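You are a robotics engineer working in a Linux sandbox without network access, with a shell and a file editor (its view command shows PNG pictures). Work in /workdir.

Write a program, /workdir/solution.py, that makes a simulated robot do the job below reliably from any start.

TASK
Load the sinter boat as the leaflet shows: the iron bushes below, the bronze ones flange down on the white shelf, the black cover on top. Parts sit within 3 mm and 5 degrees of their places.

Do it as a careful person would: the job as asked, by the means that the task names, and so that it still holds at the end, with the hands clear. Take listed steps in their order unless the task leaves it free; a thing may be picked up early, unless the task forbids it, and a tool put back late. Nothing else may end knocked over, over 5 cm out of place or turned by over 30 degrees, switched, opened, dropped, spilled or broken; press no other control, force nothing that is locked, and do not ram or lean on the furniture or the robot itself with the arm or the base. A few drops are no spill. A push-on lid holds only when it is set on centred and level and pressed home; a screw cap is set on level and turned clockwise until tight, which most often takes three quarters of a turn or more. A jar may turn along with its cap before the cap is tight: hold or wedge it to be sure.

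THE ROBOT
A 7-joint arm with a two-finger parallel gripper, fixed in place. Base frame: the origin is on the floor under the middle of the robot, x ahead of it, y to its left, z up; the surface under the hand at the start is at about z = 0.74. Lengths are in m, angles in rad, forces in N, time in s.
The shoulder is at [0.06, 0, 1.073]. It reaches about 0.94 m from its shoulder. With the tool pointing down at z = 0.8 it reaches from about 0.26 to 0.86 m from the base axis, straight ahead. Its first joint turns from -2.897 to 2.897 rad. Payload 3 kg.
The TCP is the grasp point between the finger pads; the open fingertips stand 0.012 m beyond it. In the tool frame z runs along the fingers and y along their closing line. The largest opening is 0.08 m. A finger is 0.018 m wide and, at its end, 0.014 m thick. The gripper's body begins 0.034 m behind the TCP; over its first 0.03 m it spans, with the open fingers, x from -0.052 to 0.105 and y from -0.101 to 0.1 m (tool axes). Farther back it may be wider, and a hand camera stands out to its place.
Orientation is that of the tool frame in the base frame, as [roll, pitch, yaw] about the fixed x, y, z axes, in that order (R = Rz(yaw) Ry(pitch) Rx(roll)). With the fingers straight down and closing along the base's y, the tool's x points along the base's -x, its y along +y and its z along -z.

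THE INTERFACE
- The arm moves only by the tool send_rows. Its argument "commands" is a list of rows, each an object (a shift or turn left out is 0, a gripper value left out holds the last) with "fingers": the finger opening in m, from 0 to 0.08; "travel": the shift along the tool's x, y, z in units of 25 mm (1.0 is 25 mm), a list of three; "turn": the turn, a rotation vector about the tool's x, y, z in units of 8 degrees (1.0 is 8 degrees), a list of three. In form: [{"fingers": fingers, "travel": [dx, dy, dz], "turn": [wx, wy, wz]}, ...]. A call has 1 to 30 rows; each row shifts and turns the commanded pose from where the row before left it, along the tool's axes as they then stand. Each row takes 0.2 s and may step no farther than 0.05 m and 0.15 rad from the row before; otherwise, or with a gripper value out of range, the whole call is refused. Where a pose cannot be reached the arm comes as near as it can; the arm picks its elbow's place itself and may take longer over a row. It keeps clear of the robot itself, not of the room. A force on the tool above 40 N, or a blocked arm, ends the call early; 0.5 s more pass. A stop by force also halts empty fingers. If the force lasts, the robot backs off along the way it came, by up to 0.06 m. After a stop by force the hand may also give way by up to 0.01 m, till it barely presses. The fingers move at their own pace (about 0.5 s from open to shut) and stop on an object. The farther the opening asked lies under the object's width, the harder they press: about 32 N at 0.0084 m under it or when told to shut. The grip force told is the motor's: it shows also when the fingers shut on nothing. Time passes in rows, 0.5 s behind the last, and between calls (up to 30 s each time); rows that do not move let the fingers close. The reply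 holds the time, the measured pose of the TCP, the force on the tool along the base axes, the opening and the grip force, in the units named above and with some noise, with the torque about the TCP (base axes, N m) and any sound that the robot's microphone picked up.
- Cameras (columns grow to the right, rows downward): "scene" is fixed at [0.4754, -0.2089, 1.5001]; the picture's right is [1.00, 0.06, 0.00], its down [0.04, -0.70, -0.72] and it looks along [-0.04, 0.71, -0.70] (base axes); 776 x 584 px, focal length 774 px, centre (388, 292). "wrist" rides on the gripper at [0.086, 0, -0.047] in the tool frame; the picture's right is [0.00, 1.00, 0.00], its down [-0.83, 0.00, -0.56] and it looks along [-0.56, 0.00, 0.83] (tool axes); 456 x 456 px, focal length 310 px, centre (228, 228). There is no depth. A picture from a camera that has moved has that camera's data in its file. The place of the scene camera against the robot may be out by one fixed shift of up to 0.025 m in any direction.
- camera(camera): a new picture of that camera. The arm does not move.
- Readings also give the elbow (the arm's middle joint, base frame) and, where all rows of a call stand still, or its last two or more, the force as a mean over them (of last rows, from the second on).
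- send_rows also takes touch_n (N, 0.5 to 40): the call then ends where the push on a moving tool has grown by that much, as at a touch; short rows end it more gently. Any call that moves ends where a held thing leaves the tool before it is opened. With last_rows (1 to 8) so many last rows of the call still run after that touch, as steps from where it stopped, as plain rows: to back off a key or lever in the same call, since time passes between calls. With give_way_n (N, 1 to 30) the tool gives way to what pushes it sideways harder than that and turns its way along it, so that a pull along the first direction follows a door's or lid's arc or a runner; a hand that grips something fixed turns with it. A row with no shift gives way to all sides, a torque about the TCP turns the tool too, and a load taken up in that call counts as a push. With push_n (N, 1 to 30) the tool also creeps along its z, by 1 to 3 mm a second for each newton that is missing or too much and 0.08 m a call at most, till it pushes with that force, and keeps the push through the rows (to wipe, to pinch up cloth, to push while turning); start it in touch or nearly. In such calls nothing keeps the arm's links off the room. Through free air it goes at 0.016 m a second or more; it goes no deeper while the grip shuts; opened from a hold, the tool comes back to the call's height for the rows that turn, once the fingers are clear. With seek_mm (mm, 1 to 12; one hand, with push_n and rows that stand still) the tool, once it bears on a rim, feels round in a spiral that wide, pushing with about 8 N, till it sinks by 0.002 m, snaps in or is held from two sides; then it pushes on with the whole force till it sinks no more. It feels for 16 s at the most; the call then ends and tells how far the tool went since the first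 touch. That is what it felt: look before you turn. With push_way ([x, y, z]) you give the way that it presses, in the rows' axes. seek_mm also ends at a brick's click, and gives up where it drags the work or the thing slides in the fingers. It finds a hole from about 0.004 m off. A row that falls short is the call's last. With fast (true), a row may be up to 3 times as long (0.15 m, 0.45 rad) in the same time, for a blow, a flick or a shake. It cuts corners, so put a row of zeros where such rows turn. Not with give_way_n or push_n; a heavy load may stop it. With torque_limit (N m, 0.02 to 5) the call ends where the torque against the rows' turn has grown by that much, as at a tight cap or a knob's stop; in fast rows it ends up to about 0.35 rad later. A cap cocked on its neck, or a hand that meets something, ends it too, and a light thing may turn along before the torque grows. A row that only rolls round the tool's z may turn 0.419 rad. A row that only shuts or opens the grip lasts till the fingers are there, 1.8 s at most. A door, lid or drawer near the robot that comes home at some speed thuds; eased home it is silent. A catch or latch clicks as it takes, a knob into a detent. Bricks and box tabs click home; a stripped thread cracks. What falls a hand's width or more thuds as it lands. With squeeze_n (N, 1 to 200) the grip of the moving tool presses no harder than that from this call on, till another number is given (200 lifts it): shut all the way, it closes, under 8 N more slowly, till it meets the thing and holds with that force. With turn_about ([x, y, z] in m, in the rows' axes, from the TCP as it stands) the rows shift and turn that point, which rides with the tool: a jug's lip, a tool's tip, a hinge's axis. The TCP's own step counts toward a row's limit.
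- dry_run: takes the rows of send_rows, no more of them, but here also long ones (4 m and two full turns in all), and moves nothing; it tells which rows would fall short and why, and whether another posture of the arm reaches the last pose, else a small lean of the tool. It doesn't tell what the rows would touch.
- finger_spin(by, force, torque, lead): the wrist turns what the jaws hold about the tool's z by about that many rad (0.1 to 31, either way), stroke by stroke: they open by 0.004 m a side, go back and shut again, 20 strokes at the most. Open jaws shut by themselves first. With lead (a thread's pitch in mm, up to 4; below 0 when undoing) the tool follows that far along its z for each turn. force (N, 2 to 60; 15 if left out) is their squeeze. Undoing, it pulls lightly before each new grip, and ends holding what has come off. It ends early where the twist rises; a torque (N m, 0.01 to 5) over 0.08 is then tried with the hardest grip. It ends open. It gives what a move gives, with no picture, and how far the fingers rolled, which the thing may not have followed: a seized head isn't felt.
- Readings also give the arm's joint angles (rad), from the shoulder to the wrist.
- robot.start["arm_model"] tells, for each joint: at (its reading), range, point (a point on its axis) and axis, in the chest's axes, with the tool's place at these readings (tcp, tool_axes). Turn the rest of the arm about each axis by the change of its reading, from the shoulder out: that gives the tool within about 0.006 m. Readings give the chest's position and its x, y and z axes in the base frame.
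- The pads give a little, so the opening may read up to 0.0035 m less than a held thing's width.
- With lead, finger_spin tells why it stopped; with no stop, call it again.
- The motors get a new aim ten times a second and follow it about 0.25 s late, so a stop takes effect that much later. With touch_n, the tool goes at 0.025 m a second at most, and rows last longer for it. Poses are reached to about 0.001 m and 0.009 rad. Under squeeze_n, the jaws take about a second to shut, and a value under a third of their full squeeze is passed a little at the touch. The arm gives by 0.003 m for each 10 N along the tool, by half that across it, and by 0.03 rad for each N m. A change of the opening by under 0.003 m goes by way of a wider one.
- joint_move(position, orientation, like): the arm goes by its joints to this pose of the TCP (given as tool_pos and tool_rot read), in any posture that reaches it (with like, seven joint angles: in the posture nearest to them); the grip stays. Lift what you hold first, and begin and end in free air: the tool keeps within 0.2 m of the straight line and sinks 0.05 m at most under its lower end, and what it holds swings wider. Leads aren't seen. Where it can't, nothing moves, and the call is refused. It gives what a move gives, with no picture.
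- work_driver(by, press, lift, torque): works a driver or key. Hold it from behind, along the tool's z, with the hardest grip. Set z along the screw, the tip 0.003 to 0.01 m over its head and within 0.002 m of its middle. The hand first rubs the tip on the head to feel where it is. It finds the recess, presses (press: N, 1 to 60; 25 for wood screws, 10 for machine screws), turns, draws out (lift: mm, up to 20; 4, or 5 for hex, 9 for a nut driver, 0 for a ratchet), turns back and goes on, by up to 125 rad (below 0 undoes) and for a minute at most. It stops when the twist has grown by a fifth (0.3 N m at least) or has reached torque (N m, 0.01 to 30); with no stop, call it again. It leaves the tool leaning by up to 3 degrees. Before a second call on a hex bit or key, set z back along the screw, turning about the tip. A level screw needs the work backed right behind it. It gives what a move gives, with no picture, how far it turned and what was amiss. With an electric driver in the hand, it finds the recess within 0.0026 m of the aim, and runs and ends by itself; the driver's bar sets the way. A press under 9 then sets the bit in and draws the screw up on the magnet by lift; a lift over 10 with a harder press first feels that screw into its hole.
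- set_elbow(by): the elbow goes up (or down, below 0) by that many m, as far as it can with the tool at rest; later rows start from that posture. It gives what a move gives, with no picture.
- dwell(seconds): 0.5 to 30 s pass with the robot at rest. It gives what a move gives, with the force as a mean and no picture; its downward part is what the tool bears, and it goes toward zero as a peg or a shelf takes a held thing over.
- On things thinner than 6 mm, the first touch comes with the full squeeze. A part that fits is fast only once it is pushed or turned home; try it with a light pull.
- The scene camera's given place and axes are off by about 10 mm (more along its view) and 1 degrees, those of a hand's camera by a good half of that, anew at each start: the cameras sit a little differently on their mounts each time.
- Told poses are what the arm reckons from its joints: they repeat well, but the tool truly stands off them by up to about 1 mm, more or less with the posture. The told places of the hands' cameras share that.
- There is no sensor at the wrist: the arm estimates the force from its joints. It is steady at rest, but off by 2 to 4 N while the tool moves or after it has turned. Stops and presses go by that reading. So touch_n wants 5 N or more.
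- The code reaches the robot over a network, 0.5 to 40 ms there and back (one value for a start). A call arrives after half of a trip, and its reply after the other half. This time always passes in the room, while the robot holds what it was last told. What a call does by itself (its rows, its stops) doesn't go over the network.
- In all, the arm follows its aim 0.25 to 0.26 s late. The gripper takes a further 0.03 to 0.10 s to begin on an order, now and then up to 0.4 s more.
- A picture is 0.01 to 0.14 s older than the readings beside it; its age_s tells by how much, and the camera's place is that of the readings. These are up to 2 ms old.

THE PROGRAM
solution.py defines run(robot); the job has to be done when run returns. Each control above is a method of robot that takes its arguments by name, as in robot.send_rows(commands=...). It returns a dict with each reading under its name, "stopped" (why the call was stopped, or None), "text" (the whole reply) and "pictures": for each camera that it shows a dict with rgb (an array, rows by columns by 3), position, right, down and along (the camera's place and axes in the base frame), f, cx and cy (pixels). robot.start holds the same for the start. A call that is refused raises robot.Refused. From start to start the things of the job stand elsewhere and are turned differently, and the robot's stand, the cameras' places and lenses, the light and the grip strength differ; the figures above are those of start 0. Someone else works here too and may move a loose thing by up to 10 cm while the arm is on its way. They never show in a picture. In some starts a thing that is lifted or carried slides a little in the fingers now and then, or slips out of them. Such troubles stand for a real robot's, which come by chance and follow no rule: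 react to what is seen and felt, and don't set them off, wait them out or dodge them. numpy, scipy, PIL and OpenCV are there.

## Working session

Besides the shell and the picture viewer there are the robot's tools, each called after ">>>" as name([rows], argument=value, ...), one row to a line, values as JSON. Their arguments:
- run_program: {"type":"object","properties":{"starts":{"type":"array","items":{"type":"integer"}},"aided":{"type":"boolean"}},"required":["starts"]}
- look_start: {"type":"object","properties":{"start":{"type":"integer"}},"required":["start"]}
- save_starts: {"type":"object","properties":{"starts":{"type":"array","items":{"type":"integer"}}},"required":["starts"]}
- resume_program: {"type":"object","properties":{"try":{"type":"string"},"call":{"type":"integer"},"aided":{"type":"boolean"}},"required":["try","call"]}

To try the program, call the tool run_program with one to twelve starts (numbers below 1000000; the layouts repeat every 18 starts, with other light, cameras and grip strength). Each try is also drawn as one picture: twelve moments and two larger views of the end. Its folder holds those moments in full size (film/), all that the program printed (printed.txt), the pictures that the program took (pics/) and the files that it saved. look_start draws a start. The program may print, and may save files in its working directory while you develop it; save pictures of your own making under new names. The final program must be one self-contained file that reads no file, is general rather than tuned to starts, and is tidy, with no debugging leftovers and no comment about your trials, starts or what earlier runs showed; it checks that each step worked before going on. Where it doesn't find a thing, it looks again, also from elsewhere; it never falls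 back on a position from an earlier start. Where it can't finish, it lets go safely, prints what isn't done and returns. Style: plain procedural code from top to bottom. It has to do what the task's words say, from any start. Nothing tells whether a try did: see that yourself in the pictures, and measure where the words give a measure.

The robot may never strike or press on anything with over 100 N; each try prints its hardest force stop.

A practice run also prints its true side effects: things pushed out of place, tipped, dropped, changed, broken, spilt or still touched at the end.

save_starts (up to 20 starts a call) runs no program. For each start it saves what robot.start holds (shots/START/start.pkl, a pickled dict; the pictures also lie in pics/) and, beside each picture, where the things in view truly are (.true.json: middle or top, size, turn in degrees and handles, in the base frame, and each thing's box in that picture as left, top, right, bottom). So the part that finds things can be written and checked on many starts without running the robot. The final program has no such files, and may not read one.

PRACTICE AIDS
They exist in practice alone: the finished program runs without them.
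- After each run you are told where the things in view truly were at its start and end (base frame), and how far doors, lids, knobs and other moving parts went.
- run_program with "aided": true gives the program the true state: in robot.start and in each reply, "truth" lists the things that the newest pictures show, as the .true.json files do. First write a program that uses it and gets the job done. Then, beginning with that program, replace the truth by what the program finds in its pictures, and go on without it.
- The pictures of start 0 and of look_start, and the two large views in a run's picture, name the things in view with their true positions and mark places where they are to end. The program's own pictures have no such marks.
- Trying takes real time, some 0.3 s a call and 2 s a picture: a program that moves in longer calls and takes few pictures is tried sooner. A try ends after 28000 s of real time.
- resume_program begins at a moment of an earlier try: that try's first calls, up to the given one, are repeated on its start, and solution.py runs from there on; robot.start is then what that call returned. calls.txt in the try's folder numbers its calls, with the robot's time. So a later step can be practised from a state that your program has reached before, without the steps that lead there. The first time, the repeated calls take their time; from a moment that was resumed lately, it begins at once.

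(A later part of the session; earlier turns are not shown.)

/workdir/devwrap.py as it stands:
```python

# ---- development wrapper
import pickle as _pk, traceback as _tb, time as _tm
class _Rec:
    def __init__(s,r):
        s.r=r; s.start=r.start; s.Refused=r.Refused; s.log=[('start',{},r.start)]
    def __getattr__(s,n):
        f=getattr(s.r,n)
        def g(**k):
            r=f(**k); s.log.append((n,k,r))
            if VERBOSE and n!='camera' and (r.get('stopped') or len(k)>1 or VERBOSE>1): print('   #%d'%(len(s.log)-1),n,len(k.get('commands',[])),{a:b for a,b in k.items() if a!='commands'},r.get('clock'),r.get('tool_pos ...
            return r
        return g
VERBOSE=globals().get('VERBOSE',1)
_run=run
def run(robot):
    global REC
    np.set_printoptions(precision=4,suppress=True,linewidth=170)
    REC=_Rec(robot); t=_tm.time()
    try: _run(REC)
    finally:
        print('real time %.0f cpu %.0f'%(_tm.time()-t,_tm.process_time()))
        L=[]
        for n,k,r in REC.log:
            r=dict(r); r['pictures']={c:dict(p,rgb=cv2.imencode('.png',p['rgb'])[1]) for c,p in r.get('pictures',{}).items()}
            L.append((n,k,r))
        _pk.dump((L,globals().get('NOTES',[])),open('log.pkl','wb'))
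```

```bash
cd /workdir && ls && wc -l src/* && cat build.sh && cat src/a_head.py src/b_shapes.py src/c_geom.py
```

```text
__pycache__
build.sh
dev.py
devwrap.py
par.sh
pics
probe.py
runs
shots
solution.py
src
start0
t1.py
t2.py
t3.py
t4.py
t5.py
v
   13 src/a_head.py
   47 src/b_shapes.py
  137 src/c_geom.py
  235 src/d_fit.py
  271 src/e_find.py
  140 src/f_arm.py
    4 src/vis0.py
  847 total
#!/bin/bash
# usage: build.sh final | dev | probe file
cd /workdir
case $1 in
 final) cat src/[a-z]_*.py > solution.py;;
 dev) cat src/[a-z]_*.py devwrap.py > solution.py;;
 probe) cat src/[a-z]_*.py $2 devwrap.py > solution.py;;
esac
python3 -m py_compile solution.py
"""Load the sinter boat: iron bushes, props, shelf, bronze bushes, props, cover.

Every thing is a dict with its kind, the middle of its foot (pos) and its axes (rot).
Things are found by colour in the hand camera's pictures and measured by fitting the
edges of their known shapes. Grasps are chosen with a model of the hand and the arm.
"""
import functools

import cv2
import numpy as np
from scipy.optimize import least_squares
from scipy.spatial.transform import Rotation

# ---------------------------------------------------------------- shapes (m)

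TABLE = 0.74
UP = np.array([0.0, 0.0, 1.0])
PITCH = 0.046
END = 0.088
BASE_TOP = 0.016
PLATE = 0.008
SHOULDER = 0.043

# rods: x, y, bottom, top, radius;  blocks: x, y, bottom, top, half length, half width;
# rings (mouths of holes): x, y, z, radius, and the way they face along z
SHAPES = {
    "iron": {
        "rods": [(0, 0, 0.0008, 0.0272, 0.012)],
        "rings": [(0, 0, 0.0272, 0.006, 1), (0, 0, 0.0008, 0.006, -1)]},
    "bronze": {
        "rods": [(0, 0, 0, 0.004, 0.016), (0, 0, 0.004, 0.0212, 0.010)],
        "rings": [(0, 0, 0.0212, 0.006, 1), (0, 0, 0.0008, 0.006, -1)]},
    "prop": {
        "rods": [(0, 0, 0, SHOULDER, 0.011), (0, 0, SHOULDER, 0.0587, 0.005)],
        "rings": [(0, 0, 0, 0.006, -1)]},
    "shelf": {
        "blocks": [(0, 0, 0, PLATE, 0.105, 0.027)],
        "rods": [(x, 0, PLATE, 0.0185, 0.0053) for x in (-PITCH, 0, PITCH)],
        "rings": [(x, 0, PLATE, 0.0057, 1) for x in (-END, END)]},
    "cover": {
        "blocks": [(0, 0, 0, PLATE, 0.105, 0.027)],
        "rings": [(x, 0, PLATE, 0.0057, 1) for x in (-END, END)]},
    "boat": {
        "blocks": [(0, 0, 0, BASE_TOP, 0.105, 0.045)],
        "rods": [(x, 0, BASE_TOP, 0.0307, 0.0054) for x in (-PITCH, 0, PITCH)]
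        + [(x, 0, BASE_TOP, 0.0248, 0.005) for x in (-END, END)]},
    "fixture": {"blocks": [(0, 0, 0, 0.004, 0.125, 0.065)]
                + [(x, y, 0.004, 0.012, 0.019, 0.014) for x in (-0.095, 0.095) for y in (-0.04, 0.04)]},
    "tray": {"blocks": [(0, 0, 0, 0.006, 0.085, 0.1225)]},
    "rest": {"blocks": [(x, 0, 0, 0.014, 0.006, 0.075) for x in (-0.055, 0.055)]
             + [(0, 0, 0, 0.005, 0.049, 0.01)]},
    "leaflet": {"blocks": [(0, 0.15, -0.002, 0, 0.21, 0.15)]},
}
LEAFLET_SLOPE = np.radians(62)
ROUND = ("iron", "bronze", "prop")
FLAT = ("shelf", "cover")
COUNT = {"iron": 3, "bronze": 3, "prop": 4, "shelf": 1, "cover": 1}
# height of each part's middle over its foot
MIDDLE = {"iron": 0.014, "bronze": 0.009, "prop": 0.025, "shelf": 0.004, "cover": 0.004}

# ---------------------------------------------------------------- geometry


def turn(vector):
    """Rotation matrix of a rotation vector."""
    return cv2.Rodrigues(np.array(vector, float))[0]


def about_z(angle):
    return turn([0, 0, angle])


def turn_between(a, b):
    """Rotation vector, in base axes, that takes orientation a to orientation b."""
    return Rotation.from_matrix(b @ a.T).as_rotvec()


def norm(v):
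    v = np.asarray(v)
    return np.sqrt(np.einsum("...i,...i", v, v))


def unit(v):
    return v / np.maximum(norm(v), 1e-12)[..., None]


def wrap(angle):
    return (angle + np.pi) % (2 * np.pi) - np.pi


def heading(v):
    return np.arctan2(v[1], v[0])


def axes_along(z):
    """Axes whose z lies along the given direction."""
    z = unit(np.array(z, float))
    x = unit(np.cross([0, 1, 0] if abs(z[1]) < 0.9 else [1, 0, 0], z))
    return np.column_stack([x, np.cross(z, x), z])


def thing(kind, pos, rot=None):
    return {"kind": kind, "pos": np.array(pos, float),
            "rot": np.eye(3) if rot is None else np.array(rot, float)}


def pose(pos, rot):
    return {"pos": np.array(pos, float), "rot": np.array(rot, float)}


def shifted(body, by):
    return dict(body, pos=body["pos"] + by)


def at(body, local):
    """Points given in a body's axes, in the base frame."""
    return body["pos"] + np.asarray(local, float) @ body["rot"].T


def within(body, points):
    """Points given in the base frame, in a body's axes."""
    return (np.asarray(points, float) - body["pos"]) @ body["rot"]


def lean(body):
    return np.arccos(np.clip(body["rot"][2, 2], -1, 1))


def middle(body):
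    return at(body, [0, 0, MIDDLE[body["kind"]]])


def solids(kind, which):
    return SHAPES[kind].get(which, [])


def crosses_box(start, way, low, high):
    """Which of the segments from start to start + way pass through the box."""
    way = np.where(np.abs(way) < 1e-9, 1e-9, way)
    a, b = (low - start) / way, (high - start) / way
    return np.maximum(np.minimum(a, b).max(-1), 0) < np.minimum(np.maximum(a, b).min(-1), 1)


def hidden_by(body, points, eye, skin):
    """Which points the body, shrunk by skin, hides from the eye."""
    start = within(body, points)
    way = within(body, eye) - start
    hidden = np.zeros(len(points), bool)
    for x, y, z0, z1, hx, hy in solids(body["kind"], "blocks"):
        hidden |= crosses_box(start, way, np.array([x - hx, y - hy, z0]) + skin,
                              np.array([x + hx, y + hy, z1]) - skin)
    rise = np.where(np.abs(way[:, 2]) < 1e-9, 1e-9, way[:, 2])
    for x, y, z0, z1, radius in solids(body["kind"], "rods"):
        a, b = (z0 + skin - start[:, 2]) / rise, (z1 - skin - start[:, 2]) / rise
        first, last = np.maximum(np.minimum(a, b), 0), np.minimum(np.maximum(a, b), 1)
        flat, along = start[:, :2] - [x, y], way[:, :2]
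        nearest = -(flat * along).sum(1) / np.maximum((along * along).sum(1), 1e-12)
        nearest = np.minimum(np.maximum(nearest, first), last)
        hidden |= (first < last) & (norm(flat + nearest[:, None] * along) < radius - skin)
    return hidden


def outside(excess):
    """Signed distance to a box, from how far a point lies beyond each pair of its faces."""
    return norm(np.maximum(excess, 0)) + np.minimum(excess.max(-1), 0)


def gap(body, points):
    """Signed distance of each point to the body."""
    local = within(body, points)
    gaps = [outside(np.abs(local - [x, y, (z0 + z1) / 2]) - [hx, hy, (z1 - z0) / 2])
            for x, y, z0, z1, hx, hy in solids(body["kind"], "blocks")]
    gaps += [outside(np.stack([norm(local[..., :2] - [x, y]) - radius,
                               np.abs(local[..., 2] - (z0 + z1) / 2) - (z1 - z0) / 2], -1))
             for x, y, z0, z1, radius in solids(body["kind"], "rods")]
    return np.min(gaps, 0)


@functools.lru_cache(maxsize=64)
def hand_boxes(opening):
    """The hand as boxes (low corner, high corner) in tool axes; the fingers come first."""
    h = opening / 2
    boxes = []
    for inner, outer, half, z0, z1 in ((h, h + 0.015, 0.0095, -0.009, 0.012),
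                                       (h + 0.006, h + 0.021, 0.011, -0.018, -0.009),
                                       (h + 0.010, h + 0.027, 0.012, -0.034, -0.018)):
        boxes.append([(-half, inner, z0), (half, outer, z1)])
        boxes.append([(-half, -outer, z0), (half, -inner, z1)])
    boxes += [[(-0.021, -0.102, -0.060), (0.021, 0.102, -0.034)],
              [(-0.031, -0.104, -0.110), (0.031, 0.104, -0.060)],
              [(-0.053, -0.019, -0.086), (-0.028, 0.019, -0.044)],
              [(0.074, -0.016, -0.088), (0.112, 0.016, -0.050)],
              [(0.028, -0.008, -0.102), (0.080, 0.008, -0.070)],
              [(-0.046, -0.090, -0.160), (0.046, 0.090, -0.110)],
              [(-0.070, -0.070, -0.300), (0.070, 0.070, -0.160)]]
    return np.array(boxes)
```

```bash
cd /workdir && cat src/d_fit.py
```

```text
# ---------------------------------------------------------------- fitting shapes to pictures

# The correction to the hand camera's given place and axes, found by calibrate().
mount = {"shift": np.zeros(3), "turn": np.eye(3)}


def make_view(picture, opening=0.0):
    """A picture with its camera's data, in a tone scale that also brings out dark edges."""
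    rgb = picture["rgb"].astype(np.float32)
    tone = cv2.GaussianBlur(np.sqrt(rgb + 4) * 16, (0, 0), 0.6)
    grey = tone.mean(-1, keepdims=True)
    tone = np.dstack([grey, 1.2 * (tone[..., 0] - tone[..., 2])])
    gx, gy = (cv2.Sobel(tone, cv2.CV_32F, *order, scale=1 / 8) for order in ((1, 0), (0, 1)))
    grain = np.median(np.sqrt((gx * gx + gy * gy).sum(-1)))
    slant = np.dstack([(gx * gx - gy * gy).sum(-1), 2 * (gx * gy).sum(-1)])
    return {"rgb": rgb, "tone": tone, "slant": cv2.GaussianBlur(slant, (0, 0), 0.8),
            "faint": max(2.0, 2 * grain),
            "given_pos": np.array(picture["position"], float),
            "given_rot": np.column_stack([picture[k] for k in ("right", "down", "along")]),
            "f": picture["f"], "centre": np.array([picture["cx"], picture["cy"]]) - 0.5,
            "tool": None, "opening": opening, "held": None}


def camera(view):
    if view["tool"] is None:
        return {"pos": view["given_pos"], "rot": view["given_rot"]}
    return {"pos": view["given_pos"] + view["given_rot"] @ mount["shift"],
            "rot": view["given_rot"] @ mount["turn"]}


def project(view, points):
    local = within(camera(view), points)
    return view["centre"] + view["f"] * local[..., :2] / np.maximum(local[..., 2:], 1e-3)


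def zoom(view, point):
    """Pixels to the metre at a point."""
    return view["f"] / norm(camera(view)["pos"] - point)


def at_height(view, pixels, z):
    """Where the rays through the pixels meet the level z."""
    eye = camera(view)
    flat = (np.asarray(pixels, float) - view["centre"]) / view["f"]
    rays = np.concatenate([flat, np.ones(flat.shape[:-1] + (1,))], -1) @ eye["rot"].T
    return eye["pos"] + rays * (z - eye["pos"][2]) / np.minimum(rays[..., 2:], -1e-3)


def sample(image, pixels):
    flat = np.asarray(pixels, np.float32).reshape(-1, 2)
    padded = np.zeros((-(-len(flat) // 1024) * 1024, 2), np.float32)
    padded[:len(flat)] = flat
    values = cv2.remap(image, padded.reshape(-1, 1024, 2), None, cv2.INTER_LINEAR,
                       borderMode=cv2.BORDER_REPLICATE)
    return values.reshape(len(padded), -1)[:len(flat)].reshape(pixels.shape[:-1] + image.shape[2:])


def in_sight(view, points, others=()):
    """Which points lie in the picture, clear of the fingers, their load and the other things."""
    pixels = project(view, points)
    size = np.array(view["rgb"].shape[1::-1])
    seen = ((pixels > 3) & (pixels < size - 4)).all(-1)
    eye = camera(view)["pos"]
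    if not seen.any():
        return seen
    if view["tool"] is not None:
        margin = view.get("margin", 0.0015)
        start = within(view["tool"], points)
        way = within(view["tool"], eye) - start
        fingers = hand_boxes(view["opening"])[:6, :, None]
        seen &= ~crosses_box(start, way, fingers[:, 0] - margin, fingers[:, 1] + margin).any(0)
    centre = points.mean(0)
    spread, ray = norm(points - centre).max(), unit(eye - centre)
    for other in others:
        to_other = other["pos"] - centre
        size = 0.065 if other["kind"] in ROUND else 0.37 if other["kind"] == "leaflet" else 0.15
        if norm(to_other - ray * max(to_other @ ray, 0)) < spread + size:
            seen &= ~hidden_by(other, points, eye, 0.0003)
    return seen


def edges(kind, eye, step):
    """Points and directions along a shape's edges and outline, seen from eye (own axes)."""
    points, ways = [], []

    def line(a, b):
        a, b = np.array(a), np.array(b)
        length = norm(b - a)
        n = int(min(max(length / step, 1), 40))
        points.append(a + ((np.arange(n) + 0.5) / n)[:, None] * (b - a))
        ways.append(np.ones((n, 1)) * (b - a) / length)

    def ring(x, y, z, radius):
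        n = int(min(max(2 * np.pi * radius / step, 10), 60))
        t = np.arange(n) * 2 * np.pi / n
        points.append(np.column_stack([x + radius * np.cos(t), y + radius * np.sin(t), z + 0 * t]))
        ways.append(np.column_stack([-np.sin(t), np.cos(t), 0 * t]))

    for x, y, z0, z1, radius in solids(kind, "rods"):
        ring(x, y, z0, radius)
        ring(x, y, z1, radius)
        to_eye = eye[:2] - [x, y]
        if norm(to_eye) > 1.5 * radius:
            for side in (-1, 1):
                t = heading(to_eye) + side * np.arccos(radius / norm(to_eye))
                rim = [x + radius * np.cos(t), y + radius * np.sin(t)]
                line(rim + [z0], rim + [z1])
    for x, y, z, radius, facing in solids(kind, "rings"):
        if (eye[2] - z) * facing > 0.25 * norm(eye - [x, y, z]):
            ring(x, y, z, radius)
    for x, y, z0, z1, hx, hy in solids(kind, "blocks"):
        corners = [(x - hx, y - hy), (x + hx, y - hy), (x + hx, y + hy), (x - hx, y + hy)]
        for a, b in zip(corners, corners[1:] + corners[:1]):
            line(a + (z1,), b + (z1,))
    return np.concatenate(points), np.concatenate(ways)


def outline(view, body, others=(), pixels_apart=3.0):
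    """The body's edge points that the view shows: places, pixels, normals; and their share."""
    eye = camera(view)["pos"]
    points, ways = edges(body["kind"], within(body, eye), pixels_apart / zoom(view, body["pos"]))
    points, ways = at(body, points), ways @ body["rot"].T
    facing = ~hidden_by(body, points, eye, 0.0002)
    seen = facing & in_sight(view, points, others)
    points, ways = points[seen], ways[seen]
    pixels = project(view, points)
    along = unit(project(view, points + 1e-4 * ways) - pixels)
    return points, pixels, along[:, ::-1] * [1, -1], seen.sum() / max(facing.sum(), 1)


def edge_offsets(view, pixels, normals, reach):
    """How far along each normal the likeliest edge lies, and how strong it is."""
    steps = np.arange(-reach - 1, reach + 1.01, 0.5)
    across = pixels[:, None] + steps[:, None] * normals[:, None]
    aside = (normals[:, ::-1] * [1, -1])[:, None]
    profile = sample(view["tone"], np.array([across - aside, across, across + aside])).mean(0)
    slope = norm(profile[:, 2:] - profile[:, :-2])
    left, peak, right = slope[:, :-2], slope[:, 1:-1], slope[:, 2:]
    merit = np.sqrt(peak) * np.exp(-0.5 * (steps[2:-2] / (0.7 * reach)) ** 2)
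    merit = merit * ((peak >= left) & (peak > right))
    rows, best = np.arange(len(pixels)), merit.argmax(1)
    a, b, c = left[rows, best], peak[rows, best], right[rows, best]
    fraction = np.clip(0.5 * (a - c) / np.minimum(a - 2 * b + c, -1e-6), -0.5, 0.5)
    strength = b * b / (b * b + 4 * view["faint"] ** 2) * (merit[rows, best] > 0)
    return steps[2:-2][best] + 0.5 * fraction, strength


def edge_along(view, pixels, normals):
    """From 0 to 1: how clearly an edge with that normal runs through each pixel."""
    double = np.column_stack([normals[:, 0] ** 2 - normals[:, 1] ** 2, 2 * normals.prod(1)])
    slant = sample(view["slant"], pixels)
    size = norm(slant)
    alike = np.maximum((slant * double).sum(-1) / (size + 1e-6), 0)
    return alike ** 2 * size / (size + view["faint"] ** 2)


def blockers(view, others):
    return list(others) + ([view["held"]] if view["held"] else [])


def fit(body, views, play, others=(), reaches=(5, 4, 3, 2, 1.5, 1.5), axes=np.eye(3)):
    """The body moved onto its edges in the views; play: its likely shifts and turns along axes."""
    first, body = body, dict(body)
    frame = np.kron(np.eye(2), axes)
    stiffness = frame @ np.diag(1 / np.square(play)) @ frame.T
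    for reach in reaches:
        gone = np.r_[body["pos"] - first["pos"], turn_between(first["rot"], body["rot"])]
        left, right = stiffness.copy(), -stiffness @ gone
        for view in views:
            points, pixels, normals, _ = outline(view, body, blockers(view, others))
            if len(points) < 8:
                continue
            offsets, strength = edge_offsets(view, pixels, normals, reach)
            eye = camera(view)
            local = within(eye, points)
            pull = np.column_stack([normals, -(normals * local[:, :2]).sum(1) / local[:, 2]])
            pull = (pull * view["f"] / local[:, 2:]) @ eye["rot"].T
            slopes = np.hstack([pull, np.cross(points - body["pos"], pull)])
            weight = strength / (1 + (offsets / (0.3 * reach)) ** 2) / (0.6 * reach) ** 2
            left += slopes.T @ (slopes * weight[:, None])
            right += slopes.T @ (offsets * weight)
        move = np.linalg.solve(left, right)
        body["pos"] = body["pos"] + move[:3]
        body["rot"] = turn(move[3:]) @ body["rot"]
    return body


def agreement(body, views, others=()):
    """From 0 to 1: how much of the body's outline lies on edges of the pictures."""
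    total, count = 0.0, 12.0
    for view in views:
        points, pixels, normals, _ = outline(view, body, blockers(view, others), 2.0)
        if len(points):
            offsets, strength = edge_offsets(view, pixels, normals, 2)
            close = np.exp(-0.5 * (offsets / (0.5 + 0.0005 * zoom(view, body["pos"]))) ** 2)
            total += (close * (strength > 0) * edge_along(view, pixels, normals)).sum()
            count += len(points)
    return total / count


def slide_onto(body, views, shifts, others=()):
    """The body moved by the shift that lays it best on the edges, and how well it lies."""
    total, count = np.zeros(len(shifts)), 12.0
    for view in views:
        points, _, normals, _ = outline(view, body, blockers(view, others), 4.0)
        if len(points):
            total += edge_along(view, project(view, points + shifts[:, None]), normals).sum(1)
            count += len(points)
    return shifted(body, shifts[total.argmax()]), total.max() / count


def grid(span, step, heights=(0.0,)):
    line = np.arange(-span, span + step / 2, step)
    return np.stack(np.meshgrid(line, line, heights), -1).reshape(-1, 3)


def calibrate(boat, views, seen_boats):
    """Fits the camera's mount and the boat to where each view, on its own, shows the boat."""
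    marks = [(x, 0, 0.03) for x in (-END, 0, END)]
    marks += [(x, y, BASE_TOP) for x in (-0.08, 0, 0.08) for y in (-0.04, 0.04)]
    pixels = [project(view, at(seen, marks)) for view, seen in zip(views, seen_boats)]
    shown = [in_sight(view, at(seen, marks)) for view, seen in zip(views, seen_boats)]

    def placed(x):
        mount["shift"], mount["turn"] = x[:3], turn(x[3:6])
        return thing("boat", boat["pos"] + x[6:9], turn(x[9:]) @ boat["rot"])

    def misses(x):
        points = at(placed(x), marks)
        off = [(project(v, points) - p)[s].ravel() for v, p, s in zip(views, pixels, shown)]
        return np.concatenate(off + [0.5 * x / ([0.01] * 3 + [0.02] * 3 + [1, 1, 0.003, 0.002, 0.002, 1])])

    best = least_squares(misses, np.zeros(12), x_scale=0.01, loss="soft_l1")
    return placed(best.x), np.sqrt(np.mean(best.fun[:-12] ** 2))
```

```bash
cd /workdir && cat src/e_find.py
```

```text
# ---------------------------------------------------------------- finding things

CELL = 0.003
LEVEL = (0.02, 0.02, 0.001, 0.002, 0.002, 0.1)
FREE = (0.01, 0.01, 0.006, 0.25, 0.25, 0.1)
WIDE = (8, 6, 5, 4, 3, 2, 1.5)
table_colour = np.ones(3)


def learn_table_colour(views):
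    pixels = np.vstack([view["rgb"][60:340:6, ::6].reshape(-1, 3) for view in views])
    warmth = np.log((pixels[:, 0] + 3) / (pixels[:, 2] + 3))
    table_colour[:] = np.median(pixels[warmth < np.quantile(warmth, 0.2) + 0.08], 0)


def band(x, low, high, soft=0.05):
    return np.clip(np.minimum(x - low, high - x) / soft + 0.5, 0, 1)


def colour(view, name):
    """From 0 to 1 for each pixel: how much it has that colour, judged against the blue table."""
    if "shades" not in view:
        rgb = np.log((cv2.GaussianBlur(view["rgb"], (0, 0), 0.8) + 3) / (table_colour + 3), dtype=np.float32)
        view["shades"] = rgb[..., 0] - rgb[..., 2], rgb[..., 1] - rgb[..., ::2].mean(-1), rgb.mean(-1)
    warm, green, light = view["shades"]
    if name == "table":
        return band(warm, -0.2, 0.1)
    if name == "dark":
        return band(warm, 0.1, 0.34) * band(light, -3, -0.15, 0.2)
    if name == "white":
        return band(warm, 0.22, 0.46) * band(light, -0.1, 3, 0.2)
    if name == "prop":
        return band(warm, 0.44, 0.76) * band(green, 0, 1, 0.02)
    if name == "wood":
        return band(warm, 0.72, 1.3) * band(warm - 7 * green, 0.3, 0.82)
    if name == "bronze":
        return band(warm - 7 * green, 0.85, 9)
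    return band(warm, -0.2, 0.3)


def bright_spots(view):
    """Small bright spots with darkness all round, as the boat's pegs are."""
    light = np.log(cv2.GaussianBlur(view["rgb"].mean(-1), (0, 0), 1) + 10)
    spots = np.zeros_like(light)
    for radius in (8, 13, 20):
        ring = cv2.circle(np.zeros((41, 41), np.uint8), (20, 20), radius, 1)
        spots = np.maximum(spots, np.clip((light - cv2.dilate(light, ring)) / 0.4, 0, 1))
    return spots


def busy_spots(view):
    """Where edges of more than one direction meet, as on a small part."""
    size = np.sqrt(norm(view["slant"]))[..., None]
    slant = view["slant"] / (size + 1e-6) ** 2 * np.clip(size / view["faint"] - 0.7, 0, 2)
    return cv2.GaussianBlur(norm(slant), (0, 0), 5) - norm(cv2.GaussianBlur(slant, (0, 0), 5))


def plan_view(views, paint, z, area, others=()):
    """What paint gives for the views, laid on the level z over a square area (middle, half side)."""
    n = int(2 * area[1] / CELL)
    total, weight = np.zeros((n, n), np.float32), np.full((n, n), 0.05, np.float32)
    for view in views:
        h, w = view["rgb"].shape[:2]
        pixels = np.stack(np.meshgrid(np.arange(4, w, 8) - 0.5, np.arange(4, h, 8) - 0.5), -1)
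        ground = at_height(view, pixels, z)
        clear = in_sight(view, ground.reshape(-1, 3), blockers(view, others)).reshape(pixels.shape[:2])
        clear = cv2.erode(clear.astype(np.float32), np.ones((3, 3)))
        clear *= np.minimum(0.4 / norm(ground - camera(view)["pos"]), 1.5) ** 2
        clear = cv2.resize(clear, (w, h)) * (1 if view["tool"] else 8)
        corners = np.float32([[0.3, 0.3], [0.7, 0.3], [0.7, 0.7], [0.3, 0.7]]) * np.float32([w, h])
        cells = (at_height(view, corners, z)[:, :2] - area[0][:2] + area[1]) / CELL
        warp = cv2.getPerspectiveTransform(corners, np.float32(cells))
        total += cv2.warpPerspective(np.float32(paint(view) * clear), warp, (n, n))
        weight += cv2.warpPerspective(clear, warp, (n, n))
    return total / weight


def peaks(score, area, z, least, apart, most):
    """The highest places of a plan view: (point, row, column)."""
    size = 2 * int(apart / CELL) + 1
    rows, columns = np.nonzero((score >= cv2.dilate(score, np.ones((size, size)))) & (score > least))
    found = []
    for i in np.argsort(-score[rows, columns]):
        point = np.r_[area[0][:2] - area[1] + CELL * np.array([columns[i], rows[i]]), z]
        if len(found) < most and all(norm(point - other[0]) > apart for other in found):
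            found.append((point, rows[i], columns[i]))
    return found


def stencil(patches, rim):
    """A filter that takes the mean over the patches (x, y, half sizes) less that of a rim round them."""
    y, x = (np.mgrid[-80:81, -80:81] * CELL).astype(np.float32)
    outside = np.min([np.maximum(abs(x - px) - hx, abs(y - py) - hy) for px, py, hx, hy in patches], 0)
    inner, outer = outside <= 0, (outside > CELL) & (outside < 0.016)
    return np.float32(inner / inner.sum() - rim * outer / outer.sum())


def match(plan, pattern, area, z, least, most, degrees=180):
    """Places and headings at which the pattern fits the plan view best."""
    angles = np.arange(0, degrees, 3.0)
    scores = np.array([cv2.filter2D(plan, -1, cv2.warpAffine(
        pattern, cv2.getRotationMatrix2D((80, 80), -angle, 1), (161, 161)),
        borderType=cv2.BORDER_CONSTANT) for angle in angles])
    return [(point, np.radians(angles[scores[:, row, column].argmax()]))
            for point, row, column in peaks(scores.max(0), area, z, least, 0.03, most)]


def showing(views, point, others=(), most=5):
    """The views that show a point best."""
    good = [v for v in views if in_sight(v, np.array([point]), blockers(v, others))[0]]
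    return sorted(good, key=lambda v: -zoom(v, point))[:most]


def highest(bodies, least=-1.0):
    return max((body for body in bodies if body["score"] > least), key=lambda body: body["score"], default=None)


def best_of(bodies, views, others=()):
    """The body that the pictures bear out best, with that measure as its "score"."""
    return highest([dict(body, score=agreement(body, views, others)) for body in bodies])


def boat_in(view, guess, span=0.021):
    """The boat as one view shows it, whatever the error of the camera's place."""
    play = (0.02, 0.02, 0.02, 0.02, 0.02, 0.03)
    shifts = grid(span, 2 / zoom(view, guess["pos"]))
    boats = [slide_onto(shifted(guess, k * span * UP), [view], shifts)[0] for k in (-0.6, -0.3, 0, 0.3, 0.6)]
    return best_of([fit(boat, [view], play, reaches=(5, 4, 3, 2, 1.5, 1.5)) for boat in boats], [view])


def find_boat(view):
    area = (np.zeros(3), 1.0)
    plan = plan_view([view], bright_spots, TABLE + 0.033, area)
    plan = cv2.GaussianBlur(cv2.dilate(plan, np.ones((3, 3))), (0, 0), 1)
    pegs = stencil([(x, 0, CELL, CELL) for x in (-END, -PITCH, 0, PITCH, END)], 0)
    boats = [boat_in(view, thing("boat", point, about_z(angle)))
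             for point, angle in match(plan, pegs, area, TABLE + 0.004, 0.25, 6)]
    return highest(boats, 0.45)


def find_leaflet(views, area):
    plan = plan_view(views, lambda view: colour(view, "white"), TABLE, area)
    pattern = stencil([(0, 0.015, 0.213, 0.015)], 1)
    pattern[91:] = 0
    pattern = pattern + stencil([(0, 0.08, 0.21, 0.05)], 0)
    found = []
    for point, angle in match(plan, np.float32(pattern), area, TABLE, 0.5, 3, 360):
        sheet = thing("leaflet", point, about_z(angle) @ turn([LEAFLET_SLOPE, 0, 0]))
        near = showing(views, point + 0.03 * UP, most=7)
        found.append(best_of([fit(sheet, near, LEVEL, reaches=(12, 10) + WIDE)], near))
    return highest(found, 0.2)


def find_slab(kind, views, area, others):
    """The tray, the rest, the shelf or the cover; the last two may lie aslant."""
    name, top = {"tray": ("dark", 0.006), "rest": ("wood", 0.012),
                 "shelf": ("white", 0.016), "cover": ("dark", 0.018)}[kind]
    plan = plan_view(views, lambda v: colour(v, name), TABLE + top, area, others)
    pattern = stencil([(x, y, hx, hy) for x, y, _, _, hx, hy in solids(kind, "blocks")], 0.7)
    found = []
    for point, angle in match(plan, pattern, area, TABLE, 0.15 if kind == "rest" else 0.3, 4):
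        body = thing(kind, point, about_z(angle))
        near = showing(views, point + 0.03 * UP, others)
        if kind in FLAT:
            found.append(settle_plate(body, near, others))
        else:
            body = slide_onto(body, near, grid(0.012, 0.002), others)[0]
            found.append(best_of([fit(body, near, LEVEL, others, WIDE)], near, others))
    return highest([body for body in found if kind not in FLAT or plausible(body, views, others)], 0.35)


def settle_plate(guess, views, others):
    """Tries the ways a plate can lie near the guess, and keeps the best."""
    level = about_z(heading(guess["rot"][:, 0]))
    place = np.r_[guess["pos"][:2], TABLE]
    ways = [(0, 0, 0), (0, 0, 0.014), (0.35, 0, 0.01), (-0.35, 0, 0.01), (0, 0.09, 0.01), (0, -0.09, 0.01)]
    found = []
    for roll, pitch, height in ways:
        body = thing(guess["kind"], place + height * UP, level @ turn([roll, pitch, 0]))
        body = slide_onto(body, views, grid(0.012, 0.002), others)[0]
        found.append(fit(body, views, FREE, others, WIDE))
    return best_of(found, views, others)


def plausible(body, views, others=()):
    """Whether the body has room where it is thought to be, and the pictures show its colour there."""
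    kind = body["kind"]
    room = 0.007 if kind in ROUND else 0.0
    if middle(body)[2] < TABLE + room or any(gap(other, middle(body)) < room for other in others):
        return False
    if kind in FLAT:
        points = at(body, [(x, y, PLATE) for x in np.linspace(-0.1, 0.1, 11) for y in (-0.02, 0.02)])
    else:
        points = at(body, [(0.007 * np.cos(t), 0.007 * np.sin(t), MIDDLE[kind] * k)
                           for t in range(6) for k in (0.4, 1.0, 1.6)])
    name = {"shelf": "white", "cover": "dark"}.get(kind, kind)
    shares = [sample(colour(view, name), project(view, points))[in_sight(view, points, blockers(view, others))]
              for view in showing(views, middle(body) + 0.01 * UP)]
    shares = np.concatenate(shares + [np.zeros(1)])
    return shares.mean() > (0.75 if kind == "iron" else 0.5)


def resting_ways(kind):
    """The ways a round part can rest: its axis, and the height of its middle."""
    def ring(angle, count, span=2 * np.pi):
        return [about_z(span * k / count) @ [np.sin(angle), 0, np.cos(angle)] for k in range(count)]

    if kind == "iron":
        return [(UP, 0.014)] + [(a, 0.017) for a in ring(0.3, 5)] + [(a, 0.012) for a in ring(1.57, 8, np.pi)]
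    if kind == "bronze":
        return ([(UP, 0.009), (-UP, 0.013)] + [(a, 0.012) for a in ring(0.3, 6)]
                + [(a, 0.013) for a in ring(1.9, 12)])
    return [(UP, 0.025)] + [(a, 0.011) for a in ring(1.57, 20)]


def tidy_axis(body):
    """An iron bush is the same from both ends: take the upper one for its top."""
    if body["kind"] == "iron" and body["rot"][2, 2] < 0:
        return dict(body, pos=at(body, [0, 0, 0.028]), rot=body["rot"] * [1, -1, -1])
    return body


def settle_round(kind, point, views, others, heights=(0, 0.005)):
    """Tries the ways a round part can rest near the point, and keeps the best."""
    span = 0.02 if kind == "prop" else 0.012
    step = max(0.0012, 1.6 / max(zoom(view, point) for view in views))
    guesses = []
    for axis, height in resting_ways(kind):
        body = thing(kind, np.r_[point[:2], TABLE + height] - MIDDLE[kind] * axis, axes_along(axis))
        guesses.append(slide_onto(body, views, grid(span, step, heights), others))
    guesses = guesses[:1] + sorted(guesses[1:], key=lambda guess: -guess[1])[:3]
    upright = best_of([fit(guesses[0][0], views, (0.01, 0.01, 0.005, 0.001, 0.001, 0.001), others,
                           (3, 2, 2, 1.5, 1.5))], views, others)
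    other = best_of([fit(body, views, FREE, others, (3, 3, 2, 2, 1.5, 1.5)) for body, _ in guesses], views, others)
    return upright if upright["score"] > other["score"] - 0.025 else tidy_axis(other)


def overlap(a, b):
    return norm(middle(a) - middle(b)) < 0.019


def on_table(views, area):
    """1 in the cells of the area's plan view that the table's top spans."""
    blue = plan_view(views, lambda view: colour(view, "table"), TABLE, area)
    blue = cv2.morphologyEx(np.uint8(blue > 0.6), cv2.MORPH_OPEN, np.ones((7, 7)))
    patches = cv2.findContours(blue, cv2.RETR_EXTERNAL, cv2.CHAIN_APPROX_SIMPLE)[0]
    top = np.zeros_like(blue)
    if patches:
        cv2.fillConvexPoly(top, cv2.convexHull(max(patches, key=cv2.contourArea)), 1)
    return cv2.erode(top, np.ones((5, 5)))


def find_round(kind, views, area, others):
    """All bushes or props of one kind in the area that are not among the others, best first."""
    paint = busy_spots if kind == "iron" else lambda view: colour(view, kind)
    plan = plan_view(views, paint, TABLE + 0.016, area, [b for b in others if b["kind"] == "leaflet"])
    plan = cv2.GaussianBlur(plan, (0, 0), 1 if kind == "iron" else 2)
    plan *= on_table(views, area)
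    found = []
    for point, _, _ in peaks(plan, area, TABLE + 0.016, 0.2 if kind == "iron" else 0.3, 0.015, 80):
        near = showing(views, point + 0.012 * UP, others, 4)
        taken = any(gap(other, point) < 0.004 for other in list(others) + found)
        if taken or not near or norm(point[:2]) > 1.02:
            continue
        body = settle_round(kind, point, near, others)
        if body["score"] > 0.3 and plausible(body, near, others):
            found.append(body)
    found.sort(key=lambda body: -body["score"])
    known = [b for b in others if b["kind"] in ROUND]
    return [b for i, b in enumerate(found) if not any(overlap(b, a) for a in found[:i] + known)]
```

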